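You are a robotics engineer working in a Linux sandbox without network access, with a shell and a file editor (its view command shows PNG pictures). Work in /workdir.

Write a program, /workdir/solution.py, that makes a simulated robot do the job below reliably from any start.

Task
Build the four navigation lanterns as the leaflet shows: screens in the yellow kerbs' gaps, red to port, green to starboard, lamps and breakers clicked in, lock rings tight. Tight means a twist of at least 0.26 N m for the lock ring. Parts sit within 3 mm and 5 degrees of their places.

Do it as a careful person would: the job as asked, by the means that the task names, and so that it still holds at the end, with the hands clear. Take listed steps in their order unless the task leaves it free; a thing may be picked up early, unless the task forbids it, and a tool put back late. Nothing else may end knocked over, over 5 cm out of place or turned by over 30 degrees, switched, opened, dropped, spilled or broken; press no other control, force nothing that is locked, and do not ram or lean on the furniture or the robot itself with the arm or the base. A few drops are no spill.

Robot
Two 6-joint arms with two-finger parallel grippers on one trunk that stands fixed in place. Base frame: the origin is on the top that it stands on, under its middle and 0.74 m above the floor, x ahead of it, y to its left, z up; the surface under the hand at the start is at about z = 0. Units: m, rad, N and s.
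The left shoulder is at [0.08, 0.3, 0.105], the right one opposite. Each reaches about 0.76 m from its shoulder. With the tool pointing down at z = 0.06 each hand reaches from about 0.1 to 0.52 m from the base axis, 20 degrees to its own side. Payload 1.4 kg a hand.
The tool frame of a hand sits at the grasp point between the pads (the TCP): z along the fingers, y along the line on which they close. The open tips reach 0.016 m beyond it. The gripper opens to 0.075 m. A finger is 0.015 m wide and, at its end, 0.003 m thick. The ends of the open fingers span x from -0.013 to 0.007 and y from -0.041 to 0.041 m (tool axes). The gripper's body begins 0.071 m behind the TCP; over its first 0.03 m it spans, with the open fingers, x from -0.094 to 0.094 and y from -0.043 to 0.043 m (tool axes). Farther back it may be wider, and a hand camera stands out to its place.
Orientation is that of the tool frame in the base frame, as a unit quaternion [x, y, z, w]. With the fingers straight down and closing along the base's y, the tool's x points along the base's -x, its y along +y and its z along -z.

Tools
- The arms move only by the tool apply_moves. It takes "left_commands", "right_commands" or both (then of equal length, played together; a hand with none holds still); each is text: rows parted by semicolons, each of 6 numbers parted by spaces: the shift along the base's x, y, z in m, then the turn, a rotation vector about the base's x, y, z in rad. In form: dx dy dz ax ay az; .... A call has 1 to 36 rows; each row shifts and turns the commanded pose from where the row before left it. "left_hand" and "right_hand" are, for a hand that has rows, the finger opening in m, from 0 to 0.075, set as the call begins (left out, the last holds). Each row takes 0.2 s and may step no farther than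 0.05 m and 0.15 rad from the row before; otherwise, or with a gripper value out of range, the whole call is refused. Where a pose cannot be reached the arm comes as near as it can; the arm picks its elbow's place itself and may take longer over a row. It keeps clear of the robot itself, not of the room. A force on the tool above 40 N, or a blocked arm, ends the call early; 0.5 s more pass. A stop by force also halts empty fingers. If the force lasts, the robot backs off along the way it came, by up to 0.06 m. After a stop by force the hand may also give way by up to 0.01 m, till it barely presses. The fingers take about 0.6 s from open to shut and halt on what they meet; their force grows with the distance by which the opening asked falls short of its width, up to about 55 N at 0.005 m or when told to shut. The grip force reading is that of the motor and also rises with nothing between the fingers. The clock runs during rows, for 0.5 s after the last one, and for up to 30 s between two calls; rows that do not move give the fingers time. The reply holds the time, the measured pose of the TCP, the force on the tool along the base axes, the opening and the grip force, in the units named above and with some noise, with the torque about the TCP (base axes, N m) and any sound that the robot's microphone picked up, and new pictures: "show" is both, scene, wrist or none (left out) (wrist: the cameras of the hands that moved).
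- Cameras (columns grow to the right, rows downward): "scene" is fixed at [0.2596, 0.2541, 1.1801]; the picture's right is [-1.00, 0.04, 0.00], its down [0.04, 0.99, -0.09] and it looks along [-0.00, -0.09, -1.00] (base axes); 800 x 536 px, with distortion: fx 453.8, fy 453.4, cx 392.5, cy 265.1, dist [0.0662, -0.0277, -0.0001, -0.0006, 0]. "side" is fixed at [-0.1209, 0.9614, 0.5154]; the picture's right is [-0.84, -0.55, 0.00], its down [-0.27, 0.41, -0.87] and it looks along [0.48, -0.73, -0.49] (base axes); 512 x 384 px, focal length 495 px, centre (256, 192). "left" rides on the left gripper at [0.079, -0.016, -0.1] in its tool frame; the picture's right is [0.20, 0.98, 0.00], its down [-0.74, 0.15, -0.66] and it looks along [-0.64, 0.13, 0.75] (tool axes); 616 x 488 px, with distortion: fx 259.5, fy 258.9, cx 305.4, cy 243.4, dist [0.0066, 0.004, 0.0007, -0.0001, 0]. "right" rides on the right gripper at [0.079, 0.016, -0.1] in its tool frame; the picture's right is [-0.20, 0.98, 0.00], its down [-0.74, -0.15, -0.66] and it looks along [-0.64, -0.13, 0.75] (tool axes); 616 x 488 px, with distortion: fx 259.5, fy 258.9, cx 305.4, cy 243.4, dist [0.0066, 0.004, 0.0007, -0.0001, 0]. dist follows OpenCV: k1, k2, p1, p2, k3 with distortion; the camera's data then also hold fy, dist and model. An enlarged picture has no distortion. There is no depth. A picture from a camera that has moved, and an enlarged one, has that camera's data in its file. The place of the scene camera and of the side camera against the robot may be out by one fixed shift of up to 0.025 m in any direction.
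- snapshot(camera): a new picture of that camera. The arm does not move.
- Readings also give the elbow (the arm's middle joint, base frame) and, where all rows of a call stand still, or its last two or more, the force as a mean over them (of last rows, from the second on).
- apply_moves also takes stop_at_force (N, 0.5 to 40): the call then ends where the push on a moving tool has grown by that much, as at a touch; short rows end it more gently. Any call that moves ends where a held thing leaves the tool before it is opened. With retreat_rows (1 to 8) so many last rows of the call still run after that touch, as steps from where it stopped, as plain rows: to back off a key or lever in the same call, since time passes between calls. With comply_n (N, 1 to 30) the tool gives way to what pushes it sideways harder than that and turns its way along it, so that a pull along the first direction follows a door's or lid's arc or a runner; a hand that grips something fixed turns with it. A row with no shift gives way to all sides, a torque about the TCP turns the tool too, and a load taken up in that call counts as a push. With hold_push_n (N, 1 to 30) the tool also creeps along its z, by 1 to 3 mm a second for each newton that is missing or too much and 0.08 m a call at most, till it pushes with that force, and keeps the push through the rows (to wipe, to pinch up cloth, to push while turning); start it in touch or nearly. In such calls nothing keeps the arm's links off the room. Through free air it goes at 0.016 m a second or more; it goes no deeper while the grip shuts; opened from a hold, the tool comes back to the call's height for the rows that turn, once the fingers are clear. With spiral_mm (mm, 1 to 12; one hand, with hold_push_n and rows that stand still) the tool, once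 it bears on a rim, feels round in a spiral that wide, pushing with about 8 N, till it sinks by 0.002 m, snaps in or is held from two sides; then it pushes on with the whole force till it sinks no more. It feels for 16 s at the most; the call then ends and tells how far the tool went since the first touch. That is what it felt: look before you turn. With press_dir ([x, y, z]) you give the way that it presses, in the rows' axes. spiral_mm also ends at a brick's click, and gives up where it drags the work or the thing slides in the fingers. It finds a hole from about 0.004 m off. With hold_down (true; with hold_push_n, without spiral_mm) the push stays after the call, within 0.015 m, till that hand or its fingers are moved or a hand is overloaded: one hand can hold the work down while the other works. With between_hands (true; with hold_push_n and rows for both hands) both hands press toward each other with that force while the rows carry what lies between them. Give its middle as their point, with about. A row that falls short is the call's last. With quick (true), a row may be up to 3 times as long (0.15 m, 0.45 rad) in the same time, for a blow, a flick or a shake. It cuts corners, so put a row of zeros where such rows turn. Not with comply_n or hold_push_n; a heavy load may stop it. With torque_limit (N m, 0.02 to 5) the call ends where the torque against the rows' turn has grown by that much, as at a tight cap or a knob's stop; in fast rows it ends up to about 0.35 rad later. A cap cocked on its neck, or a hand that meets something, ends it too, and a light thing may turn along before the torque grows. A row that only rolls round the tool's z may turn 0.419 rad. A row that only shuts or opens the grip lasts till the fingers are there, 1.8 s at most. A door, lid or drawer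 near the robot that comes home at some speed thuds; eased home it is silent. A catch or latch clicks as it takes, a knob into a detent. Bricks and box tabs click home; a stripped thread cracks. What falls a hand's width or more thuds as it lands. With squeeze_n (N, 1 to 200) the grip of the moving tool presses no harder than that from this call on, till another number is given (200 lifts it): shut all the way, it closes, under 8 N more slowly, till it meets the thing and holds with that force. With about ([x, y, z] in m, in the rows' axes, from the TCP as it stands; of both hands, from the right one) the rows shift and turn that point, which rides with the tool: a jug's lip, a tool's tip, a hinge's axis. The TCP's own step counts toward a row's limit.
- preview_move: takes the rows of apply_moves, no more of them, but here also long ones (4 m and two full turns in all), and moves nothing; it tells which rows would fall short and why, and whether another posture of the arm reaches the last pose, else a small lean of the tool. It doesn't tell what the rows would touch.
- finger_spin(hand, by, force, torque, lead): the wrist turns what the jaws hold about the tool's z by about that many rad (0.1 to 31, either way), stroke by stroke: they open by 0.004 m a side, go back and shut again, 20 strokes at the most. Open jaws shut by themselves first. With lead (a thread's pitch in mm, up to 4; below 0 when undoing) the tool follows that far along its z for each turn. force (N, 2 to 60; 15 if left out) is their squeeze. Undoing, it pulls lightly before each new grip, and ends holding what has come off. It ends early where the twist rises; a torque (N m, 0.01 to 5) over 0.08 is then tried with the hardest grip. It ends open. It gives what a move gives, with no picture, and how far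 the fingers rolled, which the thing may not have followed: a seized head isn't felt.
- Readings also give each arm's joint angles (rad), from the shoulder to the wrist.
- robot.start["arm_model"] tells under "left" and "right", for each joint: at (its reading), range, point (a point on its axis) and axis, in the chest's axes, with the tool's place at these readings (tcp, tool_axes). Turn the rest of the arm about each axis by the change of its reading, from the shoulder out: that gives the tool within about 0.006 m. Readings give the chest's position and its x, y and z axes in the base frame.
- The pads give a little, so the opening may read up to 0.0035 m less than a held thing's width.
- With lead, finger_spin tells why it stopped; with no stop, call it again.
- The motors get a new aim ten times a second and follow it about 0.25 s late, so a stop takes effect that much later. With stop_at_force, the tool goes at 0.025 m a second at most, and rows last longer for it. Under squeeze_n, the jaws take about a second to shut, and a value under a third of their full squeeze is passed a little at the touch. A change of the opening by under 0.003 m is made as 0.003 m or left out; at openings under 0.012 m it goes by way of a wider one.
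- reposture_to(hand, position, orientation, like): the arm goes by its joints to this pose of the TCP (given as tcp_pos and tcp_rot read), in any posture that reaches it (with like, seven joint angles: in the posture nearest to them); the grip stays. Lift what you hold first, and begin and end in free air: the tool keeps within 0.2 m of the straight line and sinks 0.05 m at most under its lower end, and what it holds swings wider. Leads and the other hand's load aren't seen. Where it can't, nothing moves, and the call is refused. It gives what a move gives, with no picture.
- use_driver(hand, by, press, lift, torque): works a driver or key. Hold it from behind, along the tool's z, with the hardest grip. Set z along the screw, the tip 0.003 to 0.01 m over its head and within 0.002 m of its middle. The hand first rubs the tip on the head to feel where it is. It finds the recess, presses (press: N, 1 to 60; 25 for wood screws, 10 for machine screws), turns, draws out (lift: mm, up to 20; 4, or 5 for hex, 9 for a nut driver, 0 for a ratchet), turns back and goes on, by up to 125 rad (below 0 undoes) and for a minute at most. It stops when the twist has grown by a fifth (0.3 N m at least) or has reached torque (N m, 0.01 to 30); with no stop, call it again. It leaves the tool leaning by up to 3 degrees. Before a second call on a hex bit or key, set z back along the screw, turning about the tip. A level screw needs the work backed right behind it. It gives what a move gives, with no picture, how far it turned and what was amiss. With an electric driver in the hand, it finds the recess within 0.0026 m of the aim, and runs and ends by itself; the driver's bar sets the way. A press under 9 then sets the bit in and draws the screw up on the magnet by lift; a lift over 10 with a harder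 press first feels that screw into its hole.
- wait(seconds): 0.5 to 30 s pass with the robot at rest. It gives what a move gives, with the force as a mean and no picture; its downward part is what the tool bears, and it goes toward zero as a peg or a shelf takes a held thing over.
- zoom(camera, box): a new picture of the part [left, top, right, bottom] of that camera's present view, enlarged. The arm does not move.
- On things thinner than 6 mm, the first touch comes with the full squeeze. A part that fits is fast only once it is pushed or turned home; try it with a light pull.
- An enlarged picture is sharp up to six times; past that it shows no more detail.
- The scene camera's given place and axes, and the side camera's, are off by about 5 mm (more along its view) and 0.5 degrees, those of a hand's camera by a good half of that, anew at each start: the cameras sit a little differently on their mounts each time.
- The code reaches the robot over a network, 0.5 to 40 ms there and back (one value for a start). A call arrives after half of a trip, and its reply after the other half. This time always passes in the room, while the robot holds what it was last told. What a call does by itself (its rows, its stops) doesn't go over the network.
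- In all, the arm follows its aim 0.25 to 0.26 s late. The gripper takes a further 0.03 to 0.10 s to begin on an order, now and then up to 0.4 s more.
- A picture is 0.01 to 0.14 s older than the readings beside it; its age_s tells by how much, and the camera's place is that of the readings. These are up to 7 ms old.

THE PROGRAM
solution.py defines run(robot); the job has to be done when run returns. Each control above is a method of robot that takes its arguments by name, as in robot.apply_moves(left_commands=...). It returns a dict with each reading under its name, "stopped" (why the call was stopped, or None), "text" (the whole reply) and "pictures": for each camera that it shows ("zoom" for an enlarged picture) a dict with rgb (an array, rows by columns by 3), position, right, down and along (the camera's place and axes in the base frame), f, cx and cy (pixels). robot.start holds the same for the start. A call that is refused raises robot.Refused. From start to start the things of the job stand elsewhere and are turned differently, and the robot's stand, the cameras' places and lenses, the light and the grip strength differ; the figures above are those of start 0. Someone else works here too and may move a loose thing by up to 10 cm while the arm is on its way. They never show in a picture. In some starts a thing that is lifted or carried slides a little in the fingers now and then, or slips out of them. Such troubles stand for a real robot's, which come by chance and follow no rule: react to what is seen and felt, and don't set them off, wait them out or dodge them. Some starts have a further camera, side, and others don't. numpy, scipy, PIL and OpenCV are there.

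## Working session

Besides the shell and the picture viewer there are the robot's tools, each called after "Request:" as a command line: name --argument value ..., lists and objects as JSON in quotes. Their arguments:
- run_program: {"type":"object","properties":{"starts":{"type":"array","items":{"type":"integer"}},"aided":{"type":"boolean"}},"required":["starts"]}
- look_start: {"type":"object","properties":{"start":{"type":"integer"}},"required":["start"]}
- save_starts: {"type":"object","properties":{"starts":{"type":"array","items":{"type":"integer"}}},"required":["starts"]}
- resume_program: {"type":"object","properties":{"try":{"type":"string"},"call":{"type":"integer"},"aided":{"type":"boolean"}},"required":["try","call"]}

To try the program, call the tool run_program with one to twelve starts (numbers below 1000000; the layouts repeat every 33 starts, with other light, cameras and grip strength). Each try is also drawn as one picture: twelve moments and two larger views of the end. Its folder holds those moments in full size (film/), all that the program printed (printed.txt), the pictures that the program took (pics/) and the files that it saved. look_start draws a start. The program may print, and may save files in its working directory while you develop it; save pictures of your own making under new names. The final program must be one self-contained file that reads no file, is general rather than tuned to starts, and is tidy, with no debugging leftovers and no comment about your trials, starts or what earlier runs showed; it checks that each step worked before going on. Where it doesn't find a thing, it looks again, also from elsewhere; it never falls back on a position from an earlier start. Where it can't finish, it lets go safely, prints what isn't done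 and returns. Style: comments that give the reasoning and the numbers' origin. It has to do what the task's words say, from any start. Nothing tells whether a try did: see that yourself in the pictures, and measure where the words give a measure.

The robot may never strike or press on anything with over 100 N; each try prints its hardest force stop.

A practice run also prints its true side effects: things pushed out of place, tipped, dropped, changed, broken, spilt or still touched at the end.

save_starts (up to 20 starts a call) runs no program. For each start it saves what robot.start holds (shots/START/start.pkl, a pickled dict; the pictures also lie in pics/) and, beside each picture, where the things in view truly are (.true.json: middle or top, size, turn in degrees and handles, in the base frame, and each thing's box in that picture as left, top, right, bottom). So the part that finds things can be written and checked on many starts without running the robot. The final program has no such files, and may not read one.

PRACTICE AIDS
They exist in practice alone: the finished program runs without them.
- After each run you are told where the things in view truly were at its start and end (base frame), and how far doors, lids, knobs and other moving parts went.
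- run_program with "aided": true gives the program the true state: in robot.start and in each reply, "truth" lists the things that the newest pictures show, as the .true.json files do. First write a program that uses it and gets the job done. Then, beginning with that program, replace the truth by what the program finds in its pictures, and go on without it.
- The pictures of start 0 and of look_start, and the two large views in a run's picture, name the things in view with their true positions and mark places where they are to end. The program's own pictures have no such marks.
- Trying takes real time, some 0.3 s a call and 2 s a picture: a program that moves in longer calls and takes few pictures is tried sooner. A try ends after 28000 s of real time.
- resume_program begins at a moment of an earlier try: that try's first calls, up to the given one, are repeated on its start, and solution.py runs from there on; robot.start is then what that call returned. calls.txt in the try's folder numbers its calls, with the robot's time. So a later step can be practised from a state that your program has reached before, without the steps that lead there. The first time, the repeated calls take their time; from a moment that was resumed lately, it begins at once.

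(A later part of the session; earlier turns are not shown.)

```bash
cd /workdir && cat src/c_models.py src/d_arm.py
```

```text
# ------------------------------------------------------------------------------------------- the bar and its parts
# Sizes in mm, measured with these same edge fits from many sides. The bar's frame lies on the bench midway between
# the lanterns: x points away from the labels, y toward port.

BOARD_TOP, FOOT_TOP, NECK_TOP, COLLAR_TOP, HOLDER_TOP = 18 * MM, 25.7 * MM, 35.8 * MM, 41.2 * MM, 29.9 * MM
BOARD = (-89 * MM, 39 * MM, -184 * MM, 184 * MM)
STATION_Y = np.array([135, 45, -45, -135]) * MM  # port, masthead, stern, starboard
HOLDER_X = -56 * MM
# Each yellow kerb's middle and half width; a screen stands opposite, with 4 degrees of play at either end.
KERBS = np.array([(56.25, 52.1), (0, 108.2), (180, 63.2), (-56.25, 52.1)]) * DEG

LAMP = Shape(Tube(0, 7.5, 0, 16.4, rims='b'), Tube(0, 8.95, 16.4, 40.9), Tube(0, 7.9, 40.9, 42, rims='t'))
WIDE_SCREEN, MEDIUM_SCREEN, NARROW_SCREEN = (Shape(Tube(12.9, 16.85, 0, 36, half)) for half in (123.7, 112.5, 67.5))
LENS = Shape(Tube(0, 24.1, 0, 2.6), Tube(0, 21, 2.6, 47.9, rims='t'), Tube(0, 19, 47.9, 50, rims='t'))
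RING = Shape(Tube(26.2, 28.85, 0, 11, rims='b'), Tube(21.8, 28.85, 11, 14.2, rims='t'))
BREAKER = Shape(Block(2, 15, 0, 9.1), Block(8, 20, 8.3, 33.7, rounding=0.55))


class Bar:
    """The bar's edges, each with the colour step from outside to inside, and the parts that stand on it."""

    PALE, YELLOW, BLACK = np.array([0, 0.6, 0.8]), np.array([0.45, 0.35, -0.82]), np.array([-0.9, 0.1, 0.4])
    BRIGHT, BROWN = np.full(3, 0.577), np.array([0, -0.8, -0.6])
    ANY, FAR, NEAR = 0, 1, -1  # a top rim is an outline only on its far side, a bottom rim on its near side

    def __init__(self):
        edges = [(rectangle(*BOARD, BOARD_TOP, 8 * MM), self.BROWN, self.FAR)]
        for y, (middle, half) in zip(STATION_Y, KERBS):
            holder = (HOLDER_X - 9 * MM, HOLDER_X + 9 * MM, -15 * MM, 15 * MM)
            kerb = (middle - half, middle + half)
            for (P, T), step, side in (
                    (rectangle(-85.5 * MM, -70.4 * MM, -42 * MM, 42 * MM, BOARD_TOP, 3.5 * MM), self.PALE, self.ANY),
                    (arc(29.9 * MM, BOARD_TOP, 4 * MM), self.PALE, self.NEAR),
                    (arc(29.9 * MM, FOOT_TOP, 4 * MM), self.PALE, self.FAR),
                    (arc(24.5 * MM, NECK_TOP, 5 * MM), self.BRIGHT, self.ANY),
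                    (arc(8.25 * MM, COLLAR_TOP, 2.5 * MM), -self.BRIGHT, self.ANY),
                    (arc(12 * MM, COLLAR_TOP, 2.5 * MM, *kerb), -self.YELLOW, self.ANY),
                    (arc(17 * MM, COLLAR_TOP, 2.5 * MM, *kerb), self.YELLOW, self.FAR),
                    (rectangle(*holder, HOLDER_TOP, 3 * MM), self.BLACK, self.FAR),
                    (rectangle(*holder, BOARD_TOP, 3 * MM), self.BLACK, self.NEAR)):
                edges.append(((P + [0, y, 0], T), step, side))
        self.points, self.tangents = joined([edge for edge, _, _ in edges])
        self.steps = np.concatenate([np.tile(step, (len(edge[0]), 1)) for edge, step, _ in edges])
        self.sides = np.concatenate([np.full(len(edge[0]), side) for edge, _, side in edges])
        self.lantern = Shape(Tube(0, 29.9, 0, FOOT_TOP / MM), Tube(0, 24.5, 0, NECK_TOP / MM),
                             Tube(8.25, 12, 0, COLLAR_TOP / MM))
        self.holder = Block(18, 30, 0, HOLDER_TOP / MM)

    def contains(self, P, margin):
        """Whether points lie in a lantern's base or a breaker's holder."""
        nearest = STATION_Y[np.clip(np.round((STATION_Y[0] - P[..., 1]) / 0.09), 0, 3).astype(int)]
        Q = P - nearest[..., None] * [0, 1, 0]
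        return self.lantern.contains(Q, margin) | self.holder.contains(Q - [HOLDER_X, 0, 0], margin)

    def wires(self, eye):
        outward = np.c_[self.tangents[:, 1], -self.tangents[:, 0], np.zeros(len(self.points))]
        facing = (outward * unit(eye - self.points)).sum(axis=1)
        seen = (self.sides == self.ANY) | (self.sides * facing < -0.05)
        seen[seen] = ~self.contains(sight_lines(self.points[seen], eye, 0.04), -0.5 * MM).any(axis=1)
        return self.points[seen], self.tangents[seen], self.steps[seen]


# ---------------------------------------------------------------------------------------------------- the hand
# In the tool's frame. A finger is a wedge: its front edge runs straight at x = 7 mm, its tip is a 10 mm flat at
# z = 16 mm, and its back slopes up to the slide. Rows: z, x of the back, thickness (mm).

FINGER = np.array([(16, -3, 3), (-10, -22, 7), (-35, -44, 18), (-52, -75, 25), (-57, -94, 25), (-75, -94, 25)]) * MM
FINGER_FRONT = 7 * MM
PAD = np.array([2.0, 0.0, 12.0]) * MM  # the fingers toe in a little, so they grip here, close to the tips
FULLY_OPEN = 0.075
SLIDE = np.array(list(itertools.product((-0.094, 0.01), (-0.043, 0.043), (-0.09, -0.062))))
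CAMERA_CUBE = np.array([0.088, 0.02, -0.109])  # of the right hand; the left one's is mirrored


def finger_pieces(opening):
    """The fingers and the slide as convex pieces, each given by its corners."""
    pieces = [SLIDE]
    for side, k in itertools.product((-1, 1), range(len(FINGER) - 1)):
        pieces.append(np.array([(x, side * (opening / 2 + y), z) for z, back, thick in FINGER[k:k + 2]
                                for x, y in ((FINGER_FRONT, 0), (FINGER_FRONT, thick), (back, 0), (back, thick / 2))]))
    return pieces


def in_fingers(P, opening, margin):
    """Whether points (tool frame) lie in a finger."""
    z, out = P[..., 2], np.abs(P[..., 1]) - opening / 2
    back, thick = (np.interp(-z, -FINGER[:, 0], FINGER[:, k]) for k in (1, 2))
    return ((z < FINGER[0, 0] + margin) & (P[..., 0] < FINGER_FRONT + margin) & (P[..., 0] > back - margin)
            & (out > -margin) & (out < thick + margin))


def hand_balls(side):
    """Balls that outline the shut hand: x, y, z, radius, and how far each moves in y as the opening grows."""
    balls = []
    for z in np.array([16, 8, 0, -10, -22, -35, -45, -57]) * MM:
        back, thick = (np.interp(-z, -FINGER[:, 0], FINGER[:, k]) for k in (1, 2))
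        for sign, x in itertools.product((-1, 1), np.linspace(back, FINGER_FRONT, 2 + int(-back / 0.02))):
            balls += [(x, 0, z, 0, sign / 2), (x, sign * thick, z, 0, sign / 2)]
    balls += [(x, y, -0.07, 0.01, 0) for x in np.linspace(-0.086, 0.002, 5) for y in (-0.035, -0.012, 0.012, 0.035)]
    balls += [(-0.044, 0, -0.11, 0.038, 0), (*WRIST_IN_TOOL, 0.05, 0)]
    camera = CAMERA_CUBE * [1, -1 if side == 'left' else 1, 1]
    balls += [(*camera * [share, share, 1], 0.008, 0) for share in (0.2, 0.45, 0.7)]
    balls = np.array(balls + [(*camera, 0.017, 0)])
    balls[:, 3] += 0.03 * np.linalg.norm(balls[:, :3] - PAD, axis=1)  # the outline is less sure far from the pads
    return balls


HAND_BALLS = {side: hand_balls(side) for side in FOOT}


class OpenFingertips:
    """The outline of the fully open fingers' ends, dark against whatever lies behind them."""

    def __init__(self):
        outline = np.array([(7, 51.9, -28), (7, 44.3, -10), (7, 40.3, 15.6), (7, 37.5, 16), (-3, 37.5, 15.2),
                            (-16, 38.6, -2)]) * MM
        one = joined([segment(a, b, (0.3 if i == 2 else 1.5) * MM)
                      for i, (a, b) in enumerate(zip(outline, outline[1:]))])
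        self.points, self.tangents = joined([one, (one[0] * [1, -1, 1], one[1] * [-1, 1, -1])])

    def wires(self, eye):
        return self.points, self.tangents, np.tile(-Bar.BRIGHT, (len(self.points), 1))


# ---------------------------------------------------------------------------------------------------- the arms

class Rig:
    """The robot and its latest readings."""

    def __init__(self, robot):
        self.robot, self.readings = robot, dict(robot.start)
        self.snapped = False  # whether the microphone has heard a part click home

    def call(self, control, **arguments):
        reply = getattr(self.robot, control)(**arguments)
        self.readings.update(reply)
        self.snapped |= any(line.startswith('heard') and 'snap' in line for line in reply['text'].splitlines())
        if DEBUG: heard(reply)
        return reply

    def picture(self, camera, box=None):
        if box is None:
            return View(self.call('snapshot', camera=camera)['pictures'][camera], camera)
        return View(self.call('zoom', camera=camera, box=[int(round(edge)) for edge in box])['pictures']['zoom'], camera)


def zoom_box(view, points, least):
    """A box of the picture's own proportions round some points, at least 1/`least` of the picture wide."""
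    pixels = view.project(points)
    low, high = pixels.min(axis=0), pixels.max(axis=0)
    size = view.size * np.clip(((high - low) / view.size).max() * 1.25, 1 / least, 1)
    corner = np.clip((low + high - size) / 2, 0, view.size - size)
    return np.r_[corner, corner + size]


FOLDED = np.array([-0.7, 2.3, 0.9, 0, 0])  # all joints but the first: the fingers 0.21 m out and 0.14 m up
UNFOLDED = np.array([0.25, 1.45, 1.15, 0, 0])  # 0.33 m out and as high, with the elbow ahead of the foot
JOINT_STIFFNESS = np.array([80, 80, 80, 40, 40, 15])  # N m/rad, from the motors' torques against their lags


class Arm:
    """One arm with a model of how its readings err. Poses handed in and out are true poses in the world."""

    # The model: joint offsets, sag (rad a metre of lever), the foot's pose, the camera's pose about the fingertips.
    OFFSETS, SAG, STAND, CAMERA = slice(0, 6), slice(6, 12), slice(12, 18), slice(18, 24)
    USUAL = np.r_[np.zeros(6), 0, 0.04, 0.03, 0.15, 0.15, 0, np.zeros(12)]
    SPREAD = np.r_[np.array([1, 1.5, 1.5, 3, 2, 2]) * DEG, 1e-4, 0.02, 0.03, 0.06, 0.06, 1e-4,
                   [15 * MM] * 3, 0.4 * DEG, 0.4 * DEG, 1 * DEG, [0.3 * MM] * 3, [0.4 * DEG] * 3]
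    TIPS = shift(z=0.016)
    ROW_SHIFT, ROW_TURN = 0.045, 0.14  # a little under what one row may step

    def __init__(self, rig, side):
        self.rig, self.side, self.other = rig, side, None
        self.errors = self.USUAL.copy()
        self.sightings = []  # read joint angles, and the camera's true pose at them
        self.rest = np.zeros(6)  # what the latest sighting adds to the model, till the arm travels on
        self.take_reading()
        self.aim = self.reading  # the commanded pose
        self.lead = np.zeros(6)  # how far the joints' aims have to lie beyond their goals, against friction
        self.opening = FULLY_OPEN
        self.held = None  # a Hold
        self.parked = self.turned_out(0.4)
        self.shunned = []  # tool poses that the robot refused, or at which a grip failed
        self.whole_view = View(rig.readings['pictures'][side])
        self.given_mount = inv(shift(*FOOT[side]) @ self.aim) @ self.whole_view.pose
        self.mount = self.given_mount

    def turned_out(self, angle, posture=FOLDED):
        return np.r_[angle * np.sign(FOOT[self.side][1]), posture]

    def read(self, name):
        return self.rig.readings[f'{self.side}_{name}']

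    def take_reading(self):
        """Notes the tool's pose from the arm's foot, as the motors tell it."""
        self.reading = shift(*(self.read('tcp_pos') - FOOT[self.side]))
        self.reading[:3, :3] = Rotation.from_quat(self.read('tcp_rot')).as_matrix()

    def joints(self):
        return inverse(self.reading)

    def stand(self, errors=None):
        return shift(*FOOT[self.side]) @ pose_of((self.errors if errors is None else errors)[self.STAND])

    def tool_at(self, q, errors=None):
        errors = self.errors if errors is None else errors
        return self.stand(errors) @ forward(q + errors[self.OFFSETS] + errors[self.SAG] * sag_levers(q))

    def camera_in_tool(self, errors=None):
        errors = self.errors if errors is None else errors
        return self.TIPS @ pose_of(errors[self.CAMERA]) @ inv(self.TIPS) @ self.mount

    def tool(self):
        return stepped(self.tool_at(self.joints()), self.rest)

    def joints_for(self, T):
        """The readings at which the tool truly has the pose T; NaN if the arm is too short."""
        true = inverse(inv(self.stand()) @ stepped(T, -self.rest))
        q = true - self.errors[self.OFFSETS]
        for _ in range(2):
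            q = true - self.errors[self.OFFSETS] - self.errors[self.SAG] * sag_levers(q)
        return q

    # ---- looking

    def look(self, points=None, most=4.0):
        """A picture from the hand: the whole view, or up to `most` times enlarged round some points."""
        box = None
        if points is not None:
            self.whole_view.pose = self.tool() @ self.camera_in_tool()
            box = zoom_box(self.whole_view, points, most)
        view = self.rig.picture(self.side, box)
        self.reading = shift(*-FOOT[self.side]) @ view.pose @ inv(self.given_mount)  # the arm may have crept on
        view.joints = self.joints()
        view.opening = self.read('gripper_width')
        self.place_view(view)
        return view

    def place_view(self, view):
        view.tool = stepped(self.tool_at(view.joints), self.rest)
        view.pose = view.tool @ self.camera_in_tool()

    def cover_hand(self, view, with_load=True):
        for piece in finger_pieces(view.opening):
            view.cover(carry(view.tool, piece), 3)
        if self.held and with_load:
            view.cover(carry(view.tool @ self.held.pose, self.held.shape.hull), 5)

    def cover_body(self, view, q):
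        """Marks the arm in some posture, and its foot plate; the hand's own camera sees none of it but the lower end."""
        foot, own = self.stand(), view.camera == self.side
        joints, radii = [foot[:3, 3], *carry(foot, link_points(q))], np.array([40, 48, 62, 58, 62]) * MM
        view.cover_balls(carry(foot, Block(72, 200, 0, 20).hull()), 0.01)
        for k in range(2 if own else 4):
            view.cover_balls(joints[k:k + 2], radii[k:k + 2])
        if not own:
            balls = HAND_BALLS[self.side]
            hand = carry(self.tool_at(q), balls[:, :3] + balls[:, 4:] * [0, self.opening, 0])
            view.cover_balls([*hand[:-4], *joints[-1] + 0.04 * np.r_[np.eye(3), -np.eye(3)]], 0.022)
            view.cover_balls(hand[-4:], 0.03)

    def find_fingertips(self, views):
        """Corrects the camera's place on the hand from pictures of the open fingers."""
        tips = OpenFingertips()
        for view in views:
            view.pose = self.given_mount
        fits = [fit_pose(views, tips, slid(view, np.eye(4), best_shift(view, tips, np.eye(4), 9 * MM)[1], PAD, False),
                         self.TIPS, [5 * MM] * 3 + [0.2 * DEG] * 3, np.array([3, 2, 1, 0.5, 0.5]) * MM, expected=np.eye(4))
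                for view in views]
        fit = max(fits, key=lambda fit: fit.support)
        if DEBUG: note('tips', views[-1], tips, fit, np.eye(4), frame=self.TIPS, keep=len(views) in (1, 4))
        if fit.support > 0.55:  # one finger alone, which does not tell how far away it is, gives 0.5 at the most
            self.mount = inv(fit.pose) @ self.given_mount
        return fit.support > 0.55

    def learn(self, view, camera):
        """Refits the model with the camera's true pose at a picture."""
        self.sightings.append((view.joints, camera))
        ahead = shift(z=0.15)  # the bar is about this far from the camera; there the fits are good to 0.4 mm
        scale = np.r_[[0.4 * MM] * 3, [0.2 * DEG] * 3]

        def misfit(x):
            errors = self.USUAL + x * self.SPREAD
            eye = self.camera_in_tool(errors) @ ahead
            return np.concatenate([step_between(self.tool_at(q, errors) @ eye, seen @ ahead) / scale
                                   for q, seen in self.sightings] + [x])

        x = least_squares(misfit, (self.errors - self.USUAL) / self.SPREAD, loss='soft_l1', f_scale=2, max_nfev=8).x
        self.errors = self.USUAL + x * self.SPREAD
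        self.take_sighting(view, camera)

    def take_sighting(self, view, camera):
        self.rest = step_between(self.tool_at(view.joints), camera @ inv(self.camera_in_tool()))
        self.place_view(view)

    # ---- moving

    def commands(self, rows):
        return {f'{self.side}_commands': ';'.join(' '.join(f'{value:.6f}' for value in row) for row in rows)}

    def may_swing(self, goals):
        """Whether the robot, which keeps clear of itself by its own rules, would go through these postures."""
        path = joint_path([inverse(self.aim), *goals], 0.06)
        poses = forward(path[np.linspace(0, len(path) - 1, min(len(path), 37)).round().astype(int)])
        rows = [step_between(A, B) for A, B in zip(poses, poses[1:])]
        try:
            return 'fall short' not in self.rig.robot.preview_move(**self.commands(rows))['text']
        except self.rig.robot.Refused:
            return False

    def send(self, postures, pause=0, opening=None, **options):
        """Commands a path of postures, then `pause` rows at rest."""
        postures, rows = np.reshape(postures, (-1, 6)), []
        if np.isnan(postures).any():
            raise NoWay(f'the {self.side} arm does not reach that far')
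        for aim in forward(np.clip(postures, JOINT_LOW - 0.015, JOINT_HIGH + 0.015)):
            step = step_between(self.aim, aim)
            count = 1 + int(max(np.linalg.norm(step[:3]) / self.ROW_SHIFT, np.linalg.norm(step[3:]) / self.ROW_TURN))
            rows += [step / count] * count
            self.aim = aim
        rows += [np.zeros(6)] * pause
        if opening is not None:
            self.opening = options[f'{self.side}_hand'] = float(np.clip(opening, 0, FULLY_OPEN))
        for first in range(0, len(rows), 36):
            reply = self.rig.call('apply_moves', **self.commands(rows[first:first + 36]), **options)
            self.take_reading()
            if reply['stopped'] or 'out of reach' in reply['text']:
                self.aim, self.lead = self.reading, np.zeros(6)
                raise Stopped(f'the {self.side} arm stopped: {reply["stopped"] or "out of reach"}')

    def track_aim(self):
        """Corrects what is taken for the commanded pose by the reading of an arm at rest in free air.

        Rows are steps, and the robot drops what it can't reach of one. Friction accounts for a lag of up to 5 mm and
        0.7 degrees and averages out; the rest shows that the command has gone astray. Gives whether there is any.
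        """
        lag, usual = step_between(self.aim, self.reading), np.repeat([5 * MM, 0.7 * DEG], 3)
        astray = lag - np.clip(lag, -usual, usual)
        if DEBUG and astray.any(): print('   lag', self.side, s6(lag))
        self.aim = stepped(self.aim, 0.2 * lag + 0.8 * astray)
        return bool((np.abs(astray) > usual / 2).any())

    def follow(self, poses, **options):
        """One row, or more if it is far, to each pose."""
        self.send(self.joints_for(np.reshape(poses, (-1, 4, 4))) + self.lead, **options)

    def swing(self, goals, **options):
        """Goes straight in the joints' space through some sets of joint angles."""
        self.rest, self.lead = np.zeros(6), np.zeros(6)
        self.send(joint_path([inverse(self.aim), *goals], 0.13)[1:], pause=1, **options)
        if self.track_aim():
            self.send(goals[-1], pause=1)

    def learn_lag(self, q, share):
        self.lead = np.clip(self.lead + share * (q - self.joints()), -2.5 * DEG, 2.5 * DEG)

    def settle(self, T, tolerance, tries=4, **options):
        """Brings the tool to T in spite of friction and play, by always creeping up to it from the same side.

        That side is above, so the pitch joints lag just as they will on the way down from here.
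        """
        q = self.joints_for(T)
        run_up = 2 * (q - self.joints_for(raised(T, -2.5 * MM))) + np.array([0.6, 0, 0, 0, 0.7, 1.0]) * DEG
        if not self.lead.any():  # friction holds a joint back by 0.2 degrees
            self.lead = -0.2 * DEG * np.clip(np.nan_to_num(run_up) / (0.5 * DEG), -1, 1)
        for _ in range(tries):
            self.send([q + self.lead + share * run_up for share in (1, 1, 0.7, 0.45, 0.25, 0.1, 0, 0)], **options)
            miss = step_between(self.tool(), T)
            if np.hypot(*miss[:2]) < tolerance and abs(miss[2]) < 2 * tolerance:
                break
            self.learn_lag(q, 0.8)

    def glide(self, start, end):
        """Goes straight down, and learns from where it arrives how the joints lag. Gives the height that is left."""
        self.follow(line_between(start, end, 6 * MM), pause=1)
        left = self.height_over(end)
        if left < 4 * MM:  # friction doesn't hold the tool back farther than that; something else does
            self.learn_lag(self.joints_for(end), 0.9)
        return left

    def descend(self, T, rise, **options):
        """Settles over T and goes straight down to it. Gives the height that is left."""
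        over, near = raised(T, rise), raised(T, 12 * MM)
        self.follow(line_between(self.tool(), over, 0.02)[:-1], pause=0)
        self.settle(over, 1.5 * MM, tries=3, **options)
        if self.glide(over, near) < 8 * MM:
            self.follow(line_between(near, T, 4 * MM), pause=1)
        return self.height_over(T)

    def lift(self, height):
        """Goes straight up, as far as the arm can; the joints' lag changes sides, which costs about 6 mm."""
        top = raised(self.tool(), height + 6 * MM)
        for _ in range(2):
            way = [T for T in line_between(self.tool(), top, 0.01) if slack_of(self.joints_for(T)) > -0.01]
            self.follow(way, pause=1)
            if not way or self.height_over(way[-1]) > -12 * MM or not self.track_aim():
                break

    def height_over(self, T):
        return self.tool()[2, 3] - T[2, 3]

    def push(self, poses, forces):
        """Pushes with one force (N, a vector) after another from some poses: each joint is aimed off by its share."""
        q = self.joints_for(np.array(poses))
        levers = (forward(q[..., None, :] + 1e-5 * np.eye(6)) - forward(q)[..., None, :, :])[..., :3, 3] / 1e-5
        self.send(q + self.lead + (levers * np.array(forces)[:, None]).sum(axis=-1) / JOINT_STIFFNESS)

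    def still_holds(self):
        """Whether the part is still between the fingers; if not, it is forgotten."""
        if self.held and self.read('gripper_width') < 0.6 * self.held.width:
            self.held = None
        return self.held is not None

    def set_fingers(self, opening, squeeze=None):
        options = {} if squeeze is None else {'squeeze_n': squeeze}
        self.send([], pause=3, opening=opening, **options)
        return self.read('gripper_width')
```

```bash
cd /workdir && cat src/e_plan.py
```

```text
# ------------------------------------------------------------------------------------------- ways to hold a part

def free_opening(width, spare=14 * MM):
    """The opening at which the fingers pass a part with room to spare."""
    return min(width + spare, FULLY_OPEN)


def grip_table(rows):
    """Grips as an array of records, from rows of pinch, height (mm), lean (degrees), spare opening (mm) and doubt.

    A pinch is a frame on the part's underside, its y along the line on which the fingers close, a width and a doubt.
    The tool may lean about that line by any angle: over a standing part it leans little, over a lying one by about
    a right angle. Half of that serves both, and so stands a lying part up. The doubt adds to a grip's cost.
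    """
    return np.rec.array([(raised(frame, height * MM) @ turn(1, -lean * DEG) @ DOWN @ shift(*-PAD), width,
                          free_opening(width, spare * MM), doubt + more)
                         for (frame, width, doubt), height, lean, spare, more in rows],
                        dtype=[('pose', float, (4, 4)), ('width', float), ('opening', float), ('doubt', float)])


def pinch(width, heading=0.0, doubt=0.0):
    return turn(2, heading * DEG), width * MM, doubt


class Kind:
    """A kind of part: its shape, the turns that leave it looking the same, how it can rest and how it is held."""

    LEANS = (0, 6, 14, 24, 35, 45, 52, 65, 78, 90, 105, 120, 135, 155, 180, -8, -20, -33, -40, -45, -50, -60, -75, -90,
             -105, -120, -135, -155)

    def __init__(self, name, shape, pinches, heights, symmetries, rests, squeeze, stands=(), odd=()):
        """`heights` (mm): where the pads go when the hand comes from the part's top, side and bottom."""
        self.name, self.shape, self.symmetries, self.rests, self.squeeze = name, shape, symmetries, rests, squeeze
        self.round, self.stands = len(symmetries) > 2, list(stands)
        self.grips = grip_table((one, np.interp(abs(lean), [0, 45, 90, 135, 180], heights), lean, 14, 0)
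                                for one, lean in itertools.product(pinches, self.LEANS))
        # Less sure grips, for a part that is hemmed in or far off: near its ends, or with the fingers barely open.
        top = shape.height / MM - 5
        self.odd_grips = grip_table([*odd, *((one, height, lean, spare, 11 / spare) for one, height, lean, spare in
                                             itertools.product(pinches, np.linspace(min(heights) - 2, top, 4),
                                                               range(-180, 180, 5), (14, 7)))])
        if not self.round:  # one that lies flat leaves the fingers' corners no room, unless they stay a little higher
            self.odd_grips = np.r_[self.odd_grips, grip_table(
                (one, shape.middle[2] / MM, lean, 14, 1.5) for one, lean in itertools.product(
                    [(frame @ shift(x * MM), *rest) for frame, *rest in pinches for x in (-4.5, -3, 3, 4.5)],
                    range(-180, 180, 15)))].view(np.recarray)


def resting(shape, T):
    """A shape turned by T, with its middle over the origin and its lowest point on the bench."""
    x, y, _ = carry(T, shape.middle)
    return shift(-x, -y, -carry(T, shape.hull)[:, 2].min()) @ T


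SPINS = turn(2, np.arange(0, 360, 15) * DEG)
ON_SIDE, ON_HEAD = turn(1, np.pi / 2), turn(1, np.pi)


def short_grips(width, heights):
    """Grips for a round part at the end of the reach: the tips stop up to 8 mm short of its middle, where friction
    still keeps it from slipping out."""
    return [((shift(-short * MM), (width - short / 6) * MM, 0), height, lean, 16, short / 4)
            for short, height, lean in itertools.product((6, 10, 14), heights, range(30, 67, 2))]


def screen_kind(name, shape):
    """A screen is held across its outside wherever both touching lines fit on the pads, or else by its wall's top."""
    tube, pinches, by_wall = shape.solids[0], [], []
    for frame in turn(2, np.arange(0, 360, 12) * DEG):
        along, across = frame[:3, :2].T
        sides = heading_of(np.array([-across, across]))
        first, second = carry(turn(2, np.clip(sides, -tube.half, tube.half)), [tube.outer, 0, 0])
        skew = abs((second - first) @ along)
        if skew < 5 * MM:  # the more skew they are, the sooner a pad slides off the wall's end
            pinches.append((shift(*(first + second) / 2) @ frame, (second - first) @ across, skew / (4 * MM)))
        for side in sides[np.abs(sides) < tube.half - 30 * DEG]:
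            middle = shift(*carry(turn(2, side), [tube.inner, 0, 0])) @ frame  # a flat finger bridges the wall's curve
            by_wall += [((middle @ shift(0.07 * MM * lean), 7 * MM, 2), 31, lean, 13, 0) for lean in range(-55, 56, 5)]
    return Kind(name, shape, pinches, (24, 24, 18, 12, 12), np.array([np.eye(4), shift(z=shape.height) @ turn(0, np.pi)]),
                [resting(shape, T) for T in (np.eye(4), ON_SIDE, inv(ON_SIDE))], 15, odd=by_wall)


LAMPS = Kind('lamp', LAMP, [pinch(18)], (28, 33, 27, 22, 22), SPINS,
             [resting(LAMP, T) for T in (ON_SIDE, np.eye(4), ON_HEAD)], 30,
             odd=[((turn(0, side * np.pi / 2), LAMP.height, 0), 21, lean, spare, 7 / spare)  # end to end
                  for side, lean, spare in itertools.product((-1, 1), (0, 5, 10), (14, 7))]
             + [((turn(0, skew * DEG), 18 * MM, 0), height, lean, 8 + abs(skew) / 2, abs(skew) / 8)  # askew
                for skew, height, lean in itertools.product((-42, -32, -23, 23, 32, 42), (22, 34), range(-150, 151, 6))])
SCREENS = [screen_kind('wide screen', WIDE_SCREEN), screen_kind('narrow screen', NARROW_SCREEN),
           screen_kind('medium screen', MEDIUM_SCREEN)]
# A lens on its side rests on its flange and its top rim, 3.8 degrees from level.
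LENSES = Kind('lens', LENS, [pinch(42)], (32, 35, 27, 18, 18), SPINS,
              [resting(LENS, T) for T in (np.eye(4), turn(1, 93.8 * DEG), ON_HEAD)], 20, odd=short_grips(42, (32, 38, 44)))
RINGS = Kind('lock ring', RING, [pinch(58)], (7, 8, 7, 7, 7), SPINS,
             [resting(RING, T) for T in (np.eye(4), ON_SIDE, ON_HEAD)], 25, odd=short_grips(58, (8, 11)))
# Held by its flat faces, a breaker is seen edge on, which tells little of how it sits in the fingers.
BREAKERS = Kind('breaker', BREAKER, [pinch(20), pinch(8, 90, 2)], (24, 26, 22, 18, 18), SPINS[::12],
                [resting(BREAKER, T) for T in (ON_SIDE, turn(0, np.pi / 2), ON_HEAD)], 40, stands=[shift(z=5.4 * MM)])


class Part:
    def __init__(self, kind, colour, pose, score=1.0):
        self.kind, self.shape, self.colour, self.pose = kind, kind.shape, colour, pose
        self.score = score  # how sure the sighting of it was, up to 1
        self.built, self.tried = False, 0  # how often it was tried to bring it within reach

    def middle(self):
        return carry(self.pose, self.shape.middle)

    def __str__(self):
        return f'{self.colour} {self.kind.name}'.strip()


class Hold:
    """A part in the fingers: its pose in the tool's frame, and the opening that the grip showed."""

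    def __init__(self, part, pose, width):
        self.part, self.shape, self.pose, self.width = part, part.shape, pose, width
        self.taken = pose  # where it was when it was last known to have moved


# ---------------------------------------------------------------------------------------------------- clearance

class Prism:
    """An obstacle: a box in its own frame, with its outline widened all round by a radius."""

    def __init__(self, pose, half_x, half_y, radius, bottom, top):
        self.pose, self.inverse = pose, inv(pose)
        self.half, self.radius = np.array([half_x, half_y, (top - bottom) / 2]), radius
        self.middle = np.array([0.0, 0.0, (top + bottom) / 2])

    def distance(self, P):
        beyond = np.abs(P @ self.inverse[:3, :3].T + (self.inverse[:3, 3] - self.middle)) - self.half
        aside = np.maximum(beyond[..., :2], 0)
        aside = np.hypot(aside[..., 0], aside[..., 1]) + np.minimum(beyond[..., :2].max(axis=-1), 0) - self.radius
        above = beyond[..., 2]
        return np.hypot(np.maximum(aside, 0), np.maximum(above, 0)) + np.minimum(np.maximum(aside, above), 0)


def post(x, y, radius, top):
    return Prism(shift(x, y), 0, 0, radius, -0.05, top)


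def prism_round(shape, pose):
    """The obstacle that a part makes."""
    half = np.ptp(shape.hull, axis=0) / 2
    radius = 0 if shape is BREAKER else half[:2].min()
    return Prism(pose @ shift(*shape.middle[:2]), half[0] - radius, half[1] - radius, radius, 0, shape.height)


def clearance(centres, radii, obstacles):
    """The least gap between some obstacles and each set of balls; beyond 3 cm it isn't worked out."""
    gap = np.full(len(centres), 0.03)
    if len(centres):
        anchor = centres[0]
        spread = np.linalg.norm(centres - anchor, axis=-1).max(axis=0) + radii
        for obstacle in obstacles:
            near = obstacle.distance(anchor) < spread + 0.03
            if near.any():
                gap = np.minimum(gap, (obstacle.distance(centres[:, near]) - radii[near]).min(axis=1))
    return gap


def rod(a, b, radius):
    """The obstacle that a link between two points makes."""
    along = unit(b - a)
    pose = shift(*a) @ turn(2, heading_of(along)) @ turn(1, np.arccos(along[2]))
    return Prism(pose, 0, 0, radius, -radius, np.linalg.norm(b - a) + radius)


def body_balls(arm, q, tools, openings):
    """Centres and radii of balls that outline an arm in some postures; the last eight are its two long links."""
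    hand = HAND_BALLS[arm.side]
    centres = carry(tools, hand[:, :3]) + (tools[:, None, :3, 1] * hand[:, 4:] * np.reshape(openings, (-1, 1, 1)))
    joints = carry(arm.stand(), link_points(q))
    links = [joints[:, k] + share * (joints[:, k + 1] - joints[:, k]) for k in (0, 1) for share in (0.25, 0.5, 0.75, 1)]
    return np.concatenate([centres, np.stack(links, axis=1)], axis=1), np.r_[hand[:, 3], [0.045] * len(links)]


# The robot keeps clear of itself by an outline of its own. These sizes are fitted to what preview_move refuses.
MAST = np.array([(0.03, 0, 0), (-0.184, 0, 0.56)])  # it leans back from between the arms


def trunk_of(arm):
    return shift(*(arm.stand()[:3, 3] + arm.other.stand()[:3, 3]) / 2 - [FOOT[arm.side][0], 0, 0])


def robot_stand(arm):
    """The mast with its foot, and the boxes round the arms' foot plates."""
    trunk = trunk_of(arm)
    return [rod(*carry(trunk, MAST), 0.028), post(*trunk[:2, 3], 0.053, 0.056),
            *(Prism(one.stand(), 0.036, 0.106, 0, -0.05, 0.063) for one in (arm, arm.other))]


def upper_arm_distance(P, shoulder, elbow, foot):
    """From some points to an upper arm: a rod 20 mm behind the line of its joints, thicker at the shoulder."""
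    along = unit(elbow - shoulder)
    P = P - shoulder - 0.02 * np.cross(along, unit(np.cross(UP, shoulder - foot)))
    way = np.clip((P * along).sum(axis=-1, keepdims=True), 0, UPPER_ARM)
    return np.linalg.norm(P - way * along, axis=-1) - np.interp(way[..., 0], [0, 0.1], [0.067, 0.054])


def robot_gap(arm, centres, radii):
    """The gap, good to 6 mm and up to 6 cm, from an arm's balls to its upper arm, the stand and the parked arm."""
    radii = radii - np.minimum(0.6 * radii, 0.009)  # the robot's outline of the hand has no allowance
    other, elbow = arm.other, centres[:, -5:-4]
    own = upper_arm_distance(centres[:, :-8], (4 * centres[:, -8:-7] - elbow) / 3, elbow, arm.stand()[:3, 3]) - radii[:-8]
    joints = [*carry(other.stand(), link_points(other.parked)), other.tool_at(other.parked)[:3, 3]]
    links = [rod(a, b, radius) for a, b, radius in zip(joints, joints[1:], (0.062, 0.055, 0.055, 0.07))]
    return np.minimum(0.03 + clearance(centres, radii + 0.03, robot_stand(arm) + links), own.min(axis=1, initial=1))


# ------------------------------------------------------------------------------------------------------ planning

def grip_costs(arm, tools, openings, rise, obstacles, on_bar, lenient=False):
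    """How awkward some tool poses are for an arm that has to rise straight from them; inf where it can't.

    A plan keeps margins; `lenient` lets a grip that has come out a little different use them up.
    """
    lean, cost = np.pi - lean_of(tools), np.full(tools.shape[:-2], np.inf)
    slant = np.abs(tools[..., 2, 1]) * (np.asarray(openings) > 0)  # open fingers have to close on a level line
    fit = (lean < ((51 if on_bar else 75) + 8 * lenient) * DEG) & (slant < 0.28 + 0.1 * lenient)
    q, q_over = arm.joints_for(tools[fit]), arm.joints_for(raised(tools[fit], rise))
    slack = np.minimum(slack_of(q), slack_of(q_over))
    reached = slack > (0.1 if lenient else 1.2) * DEG
    fit[fit] = reached
    tools, openings = tools[fit], np.broadcast_to(openings, fit.shape)[fit]
    centres, radii = body_balls(arm, q[reached], tools, openings)
    above = centres[..., 2] - radii
    tips, rest = above[:, :16].min(axis=1), above[:, 16:].min(axis=1)  # only the fingers' ends may skim the bench
    body_gap = clearance(centres[:, 36:], radii[36:], obstacles)  # from 0.03 m behind the tips on
    gap = np.min([clearance(centres[:, :36], radii[:36], obstacles), body_gap, rest, 3 * tips], axis=0)
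    own_gap = np.minimum(*(robot_gap(arm, some, radii) for some in
                           (centres, body_balls(arm, q_over[reached], raised(tools, rise), openings)[0])))
    failures = sum((np.linalg.norm(tools[:, :3, 3] - T[:3, 3], axis=1) < 0.02)
                   & ((tools[:, :3, :3] * T[:3, :3]).sum(axis=(1, 2)) > 1 + 2 * np.cos(22 * DEG)) for T in arm.shunned)
    # Each term is about 1 where it begins to matter: a 45 degree lean, a 5 mm gap, 3 degrees from a limit.
    # At a seat a lean matters more: a part that is held from the side tips in the fingers when it meets a rim.
    leaning = (lean[fit] / (45 * DEG)) ** 2 + on_bar * ((lean[fit] / (26 * DEG)) ** 2 + (lean[fit] / (28 * DEG)) ** 6)
    cost[fit] = np.where((gap > (-3 if lenient else 2.5) * MM) & (own_gap > (0 if lenient else 4) * MM),
                         leaning + (5 * MM / np.maximum(gap, MM / 2)) ** 2 + (not on_bar) * (12 * MM / np.maximum(body_gap, 4 * MM)) ** 2
                         + (3 * DEG / slack[reached]) ** 2 + np.maximum(4 - own_gap / 0.007, 0) ** 2 + 20 * failures
                         + 8 * slant[fit] + 0.1 * q[reached, 5] ** 2, np.inf)
    return cost


class Place:
    """A pose for a part, the height to which it is lifted straight from there, and how the arms can hold it so."""

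    def __init__(self, pose, rise, on_bar=False):
        self.pose, self.rise, self.on_bar = pose, rise, on_bar
        self.grips = self.costs = self.tools = None  # for each arm and grip: the cost, and the best of the alike tool poses

    def rate(self, kind, grips, arms, obstacles):
        tools = (self.pose @ kind.symmetries)[None] @ grips.pose[:, None]
        costs = np.array([grip_costs(arm, tools, grips.opening[:, None], self.rise, obstacles, self.on_bar) for arm in arms])
        self.grips, self.tools = grips, tools[np.arange(len(tools)), costs.argmin(axis=-1)]
        self.costs = costs.min(axis=-1) + (4 if self.on_bar else 1) * grips.doubt
        return self


class Transfer:
    """The best way to take a part from one place to another in one grip."""

    EFFORT, PER_METRE = 6.0, 4.0  # of one more grip and of carrying, in the units of a grip's cost

    def __init__(self, start, end):
        costs = start.costs + end.costs
        self.arm, _ = best = np.unravel_index(costs.argmin(), costs.shape)
        self.start, self.end, self.grip = start, end, start.grips[best[1]]
        self.takes = start.tools[best]  # the tool's pose
        if DEBUG: self.puts = end.tools[best]
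        self.cost = costs.min() + self.EFFORT + self.PER_METRE * np.linalg.norm(end.pose[:3, 3] - start.pose[:3, 3])


def cost_of(route):
    return sum(transfer.cost for transfer in route)


def cheapest_route(start, goal, relays):
    """The transfers that bring a part to its goal, by way of up to three relay places."""
    best = {place: [Transfer(start, place)] for place in [goal] + relays}
    for _ in range(3):
        reached = [place for place in relays if np.isfinite(cost_of(best[place]))]
        if reached:
            so_far = np.array([cost_of(best[place]) + place.costs.ravel() for place in reached])
            spots = np.array([place.pose[:3, 3] for place in reached])
            for place in [goal] + relays:
                carrying = Transfer.PER_METRE * np.linalg.norm(spots - place.pose[:3, 3], axis=1)
                via = reached[((so_far + place.costs.ravel()).min(axis=1) + carrying).argmin()]
                best[place] = min(best[place], best[via] + [Transfer(via, place)], key=cost_of)
    return best[goal]


def lifted_joints(q, height, span=(0, 1)):
    """A posture with the wrist raised and within a span from the foot; the hand swings outward where it has to."""
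    wrist = link_points(q)[3]
    out = np.hypot(wrist[0], wrist[1])
    for swing, inward in itertools.product(np.arange(0, 1.6, 0.05), np.arange(0, 0.12, 0.02)):
        nearer = np.clip(max(out - inward, min(0.2, out)), *span)
        lifted = np.r_[q[0], arm_plane_joints(nearer, wrist[2] + height, pitch_of(q) - swing), q[4:]]
        if slack_of(lifted) > min(slack_of(q), 2 * DEG) - 1e-6:
            return lifted
    return q


def path_gap(arm, postures, obstacles):
    """The least gap along a path, less what its ends already lack; 12 mm or more counts as free."""
    q = joint_path(postures, 0.04)
    tools = arm.tool_at(q)
    centres, radii = body_balls(arm, q, tools, arm.held.width if arm.held else arm.opening)
    if arm.held:
        load = carry(tools @ arm.held.pose, arm.held.shape.hull[::2])
        centres, radii = np.concatenate([load, centres], axis=1), np.r_[np.zeros(load.shape[1]), radii]
    gap = np.concatenate([np.minimum(clearance(some, radii, obstacles), robot_gap(arm, some, radii) - 4 * MM)
                          for some in np.array_split(centres, 6) if len(some)])
    gap = np.minimum(gap, (centres[..., 2] - radii).min(axis=1))
    way = np.r_[0, np.linalg.norm(np.diff(centres, axis=0), axis=-1).max(axis=1).cumsum()]
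    allowed = np.minimum(gap[0] - MM + 0.1 * way, gap[-1] - MM + 0.1 * (way[-1] - way))
    return (gap + np.maximum(12 * MM - allowed, 0)).min()


def paths_to(arm, goal):
    """Ways to a posture, low ones first, so that a slip falls least; later ones go farther in or out, or at random."""
    start = arm.joints()
    yield [start, goal]
    for span, height in itertools.product(((0, 1), (0.22, 1), (0, 0.28), (0, 0.18)), (0.02, 0.04, 0.07, 0.11, 0.16)):
        (up, down), between = ([lifted_joints(q, height, one) for q in (start, goal)] for one in ((0, 1), span))
        if span[1] < 1:
            yield [start, up, *between, down, goal]
        yield [start, *between, goal]
    for height, lead in itertools.product((0.04, 0.1), (0, 1)):
        up, down = lifted_joints(start, height), lifted_joints(goal, height)
        yield [start, up, np.r_[up[0], down[1:]] if lead else np.r_[down[0], up[1:]], down, goal]
        yield [start, up, *[np.r_[q[0], FOLDED] for q in (up, down)][lead:], down, goal]
    for noise in np.random.default_rng(0).normal(0, [0.25, 0.15, 0.15, 0.2, 0.2, 0.4], (80, 2, 6)):
        between = np.array([lifted_joints(q, 0.06, (0.18, 0.35)) for q in (start, goal)]) + noise
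        if slack_of(between).min() > 2 * DEG:
            yield [start, *between, goal]


def free_path(arm, goal, obstacles, beyond=()):
    """Postures that lead to `goal` clear of everything. The robot also has to allow the postures `beyond` it."""
    tight = []
    for path in paths_to(arm, goal):
        gap = path_gap(arm, path, obstacles)
        if gap >= 12 * MM and arm.may_swing([*path[1:], *beyond]):
            return path[1:]
        if 5 * MM < gap < 12 * MM:
            tight.append((gap, path[1:]))
    for _, path in sorted(tight, key=lambda one: -one[0]):
        if arm.may_swing([*path, *beyond]):
            return path
    raise NoWay(f'the {arm.side} arm has no free way there')
```

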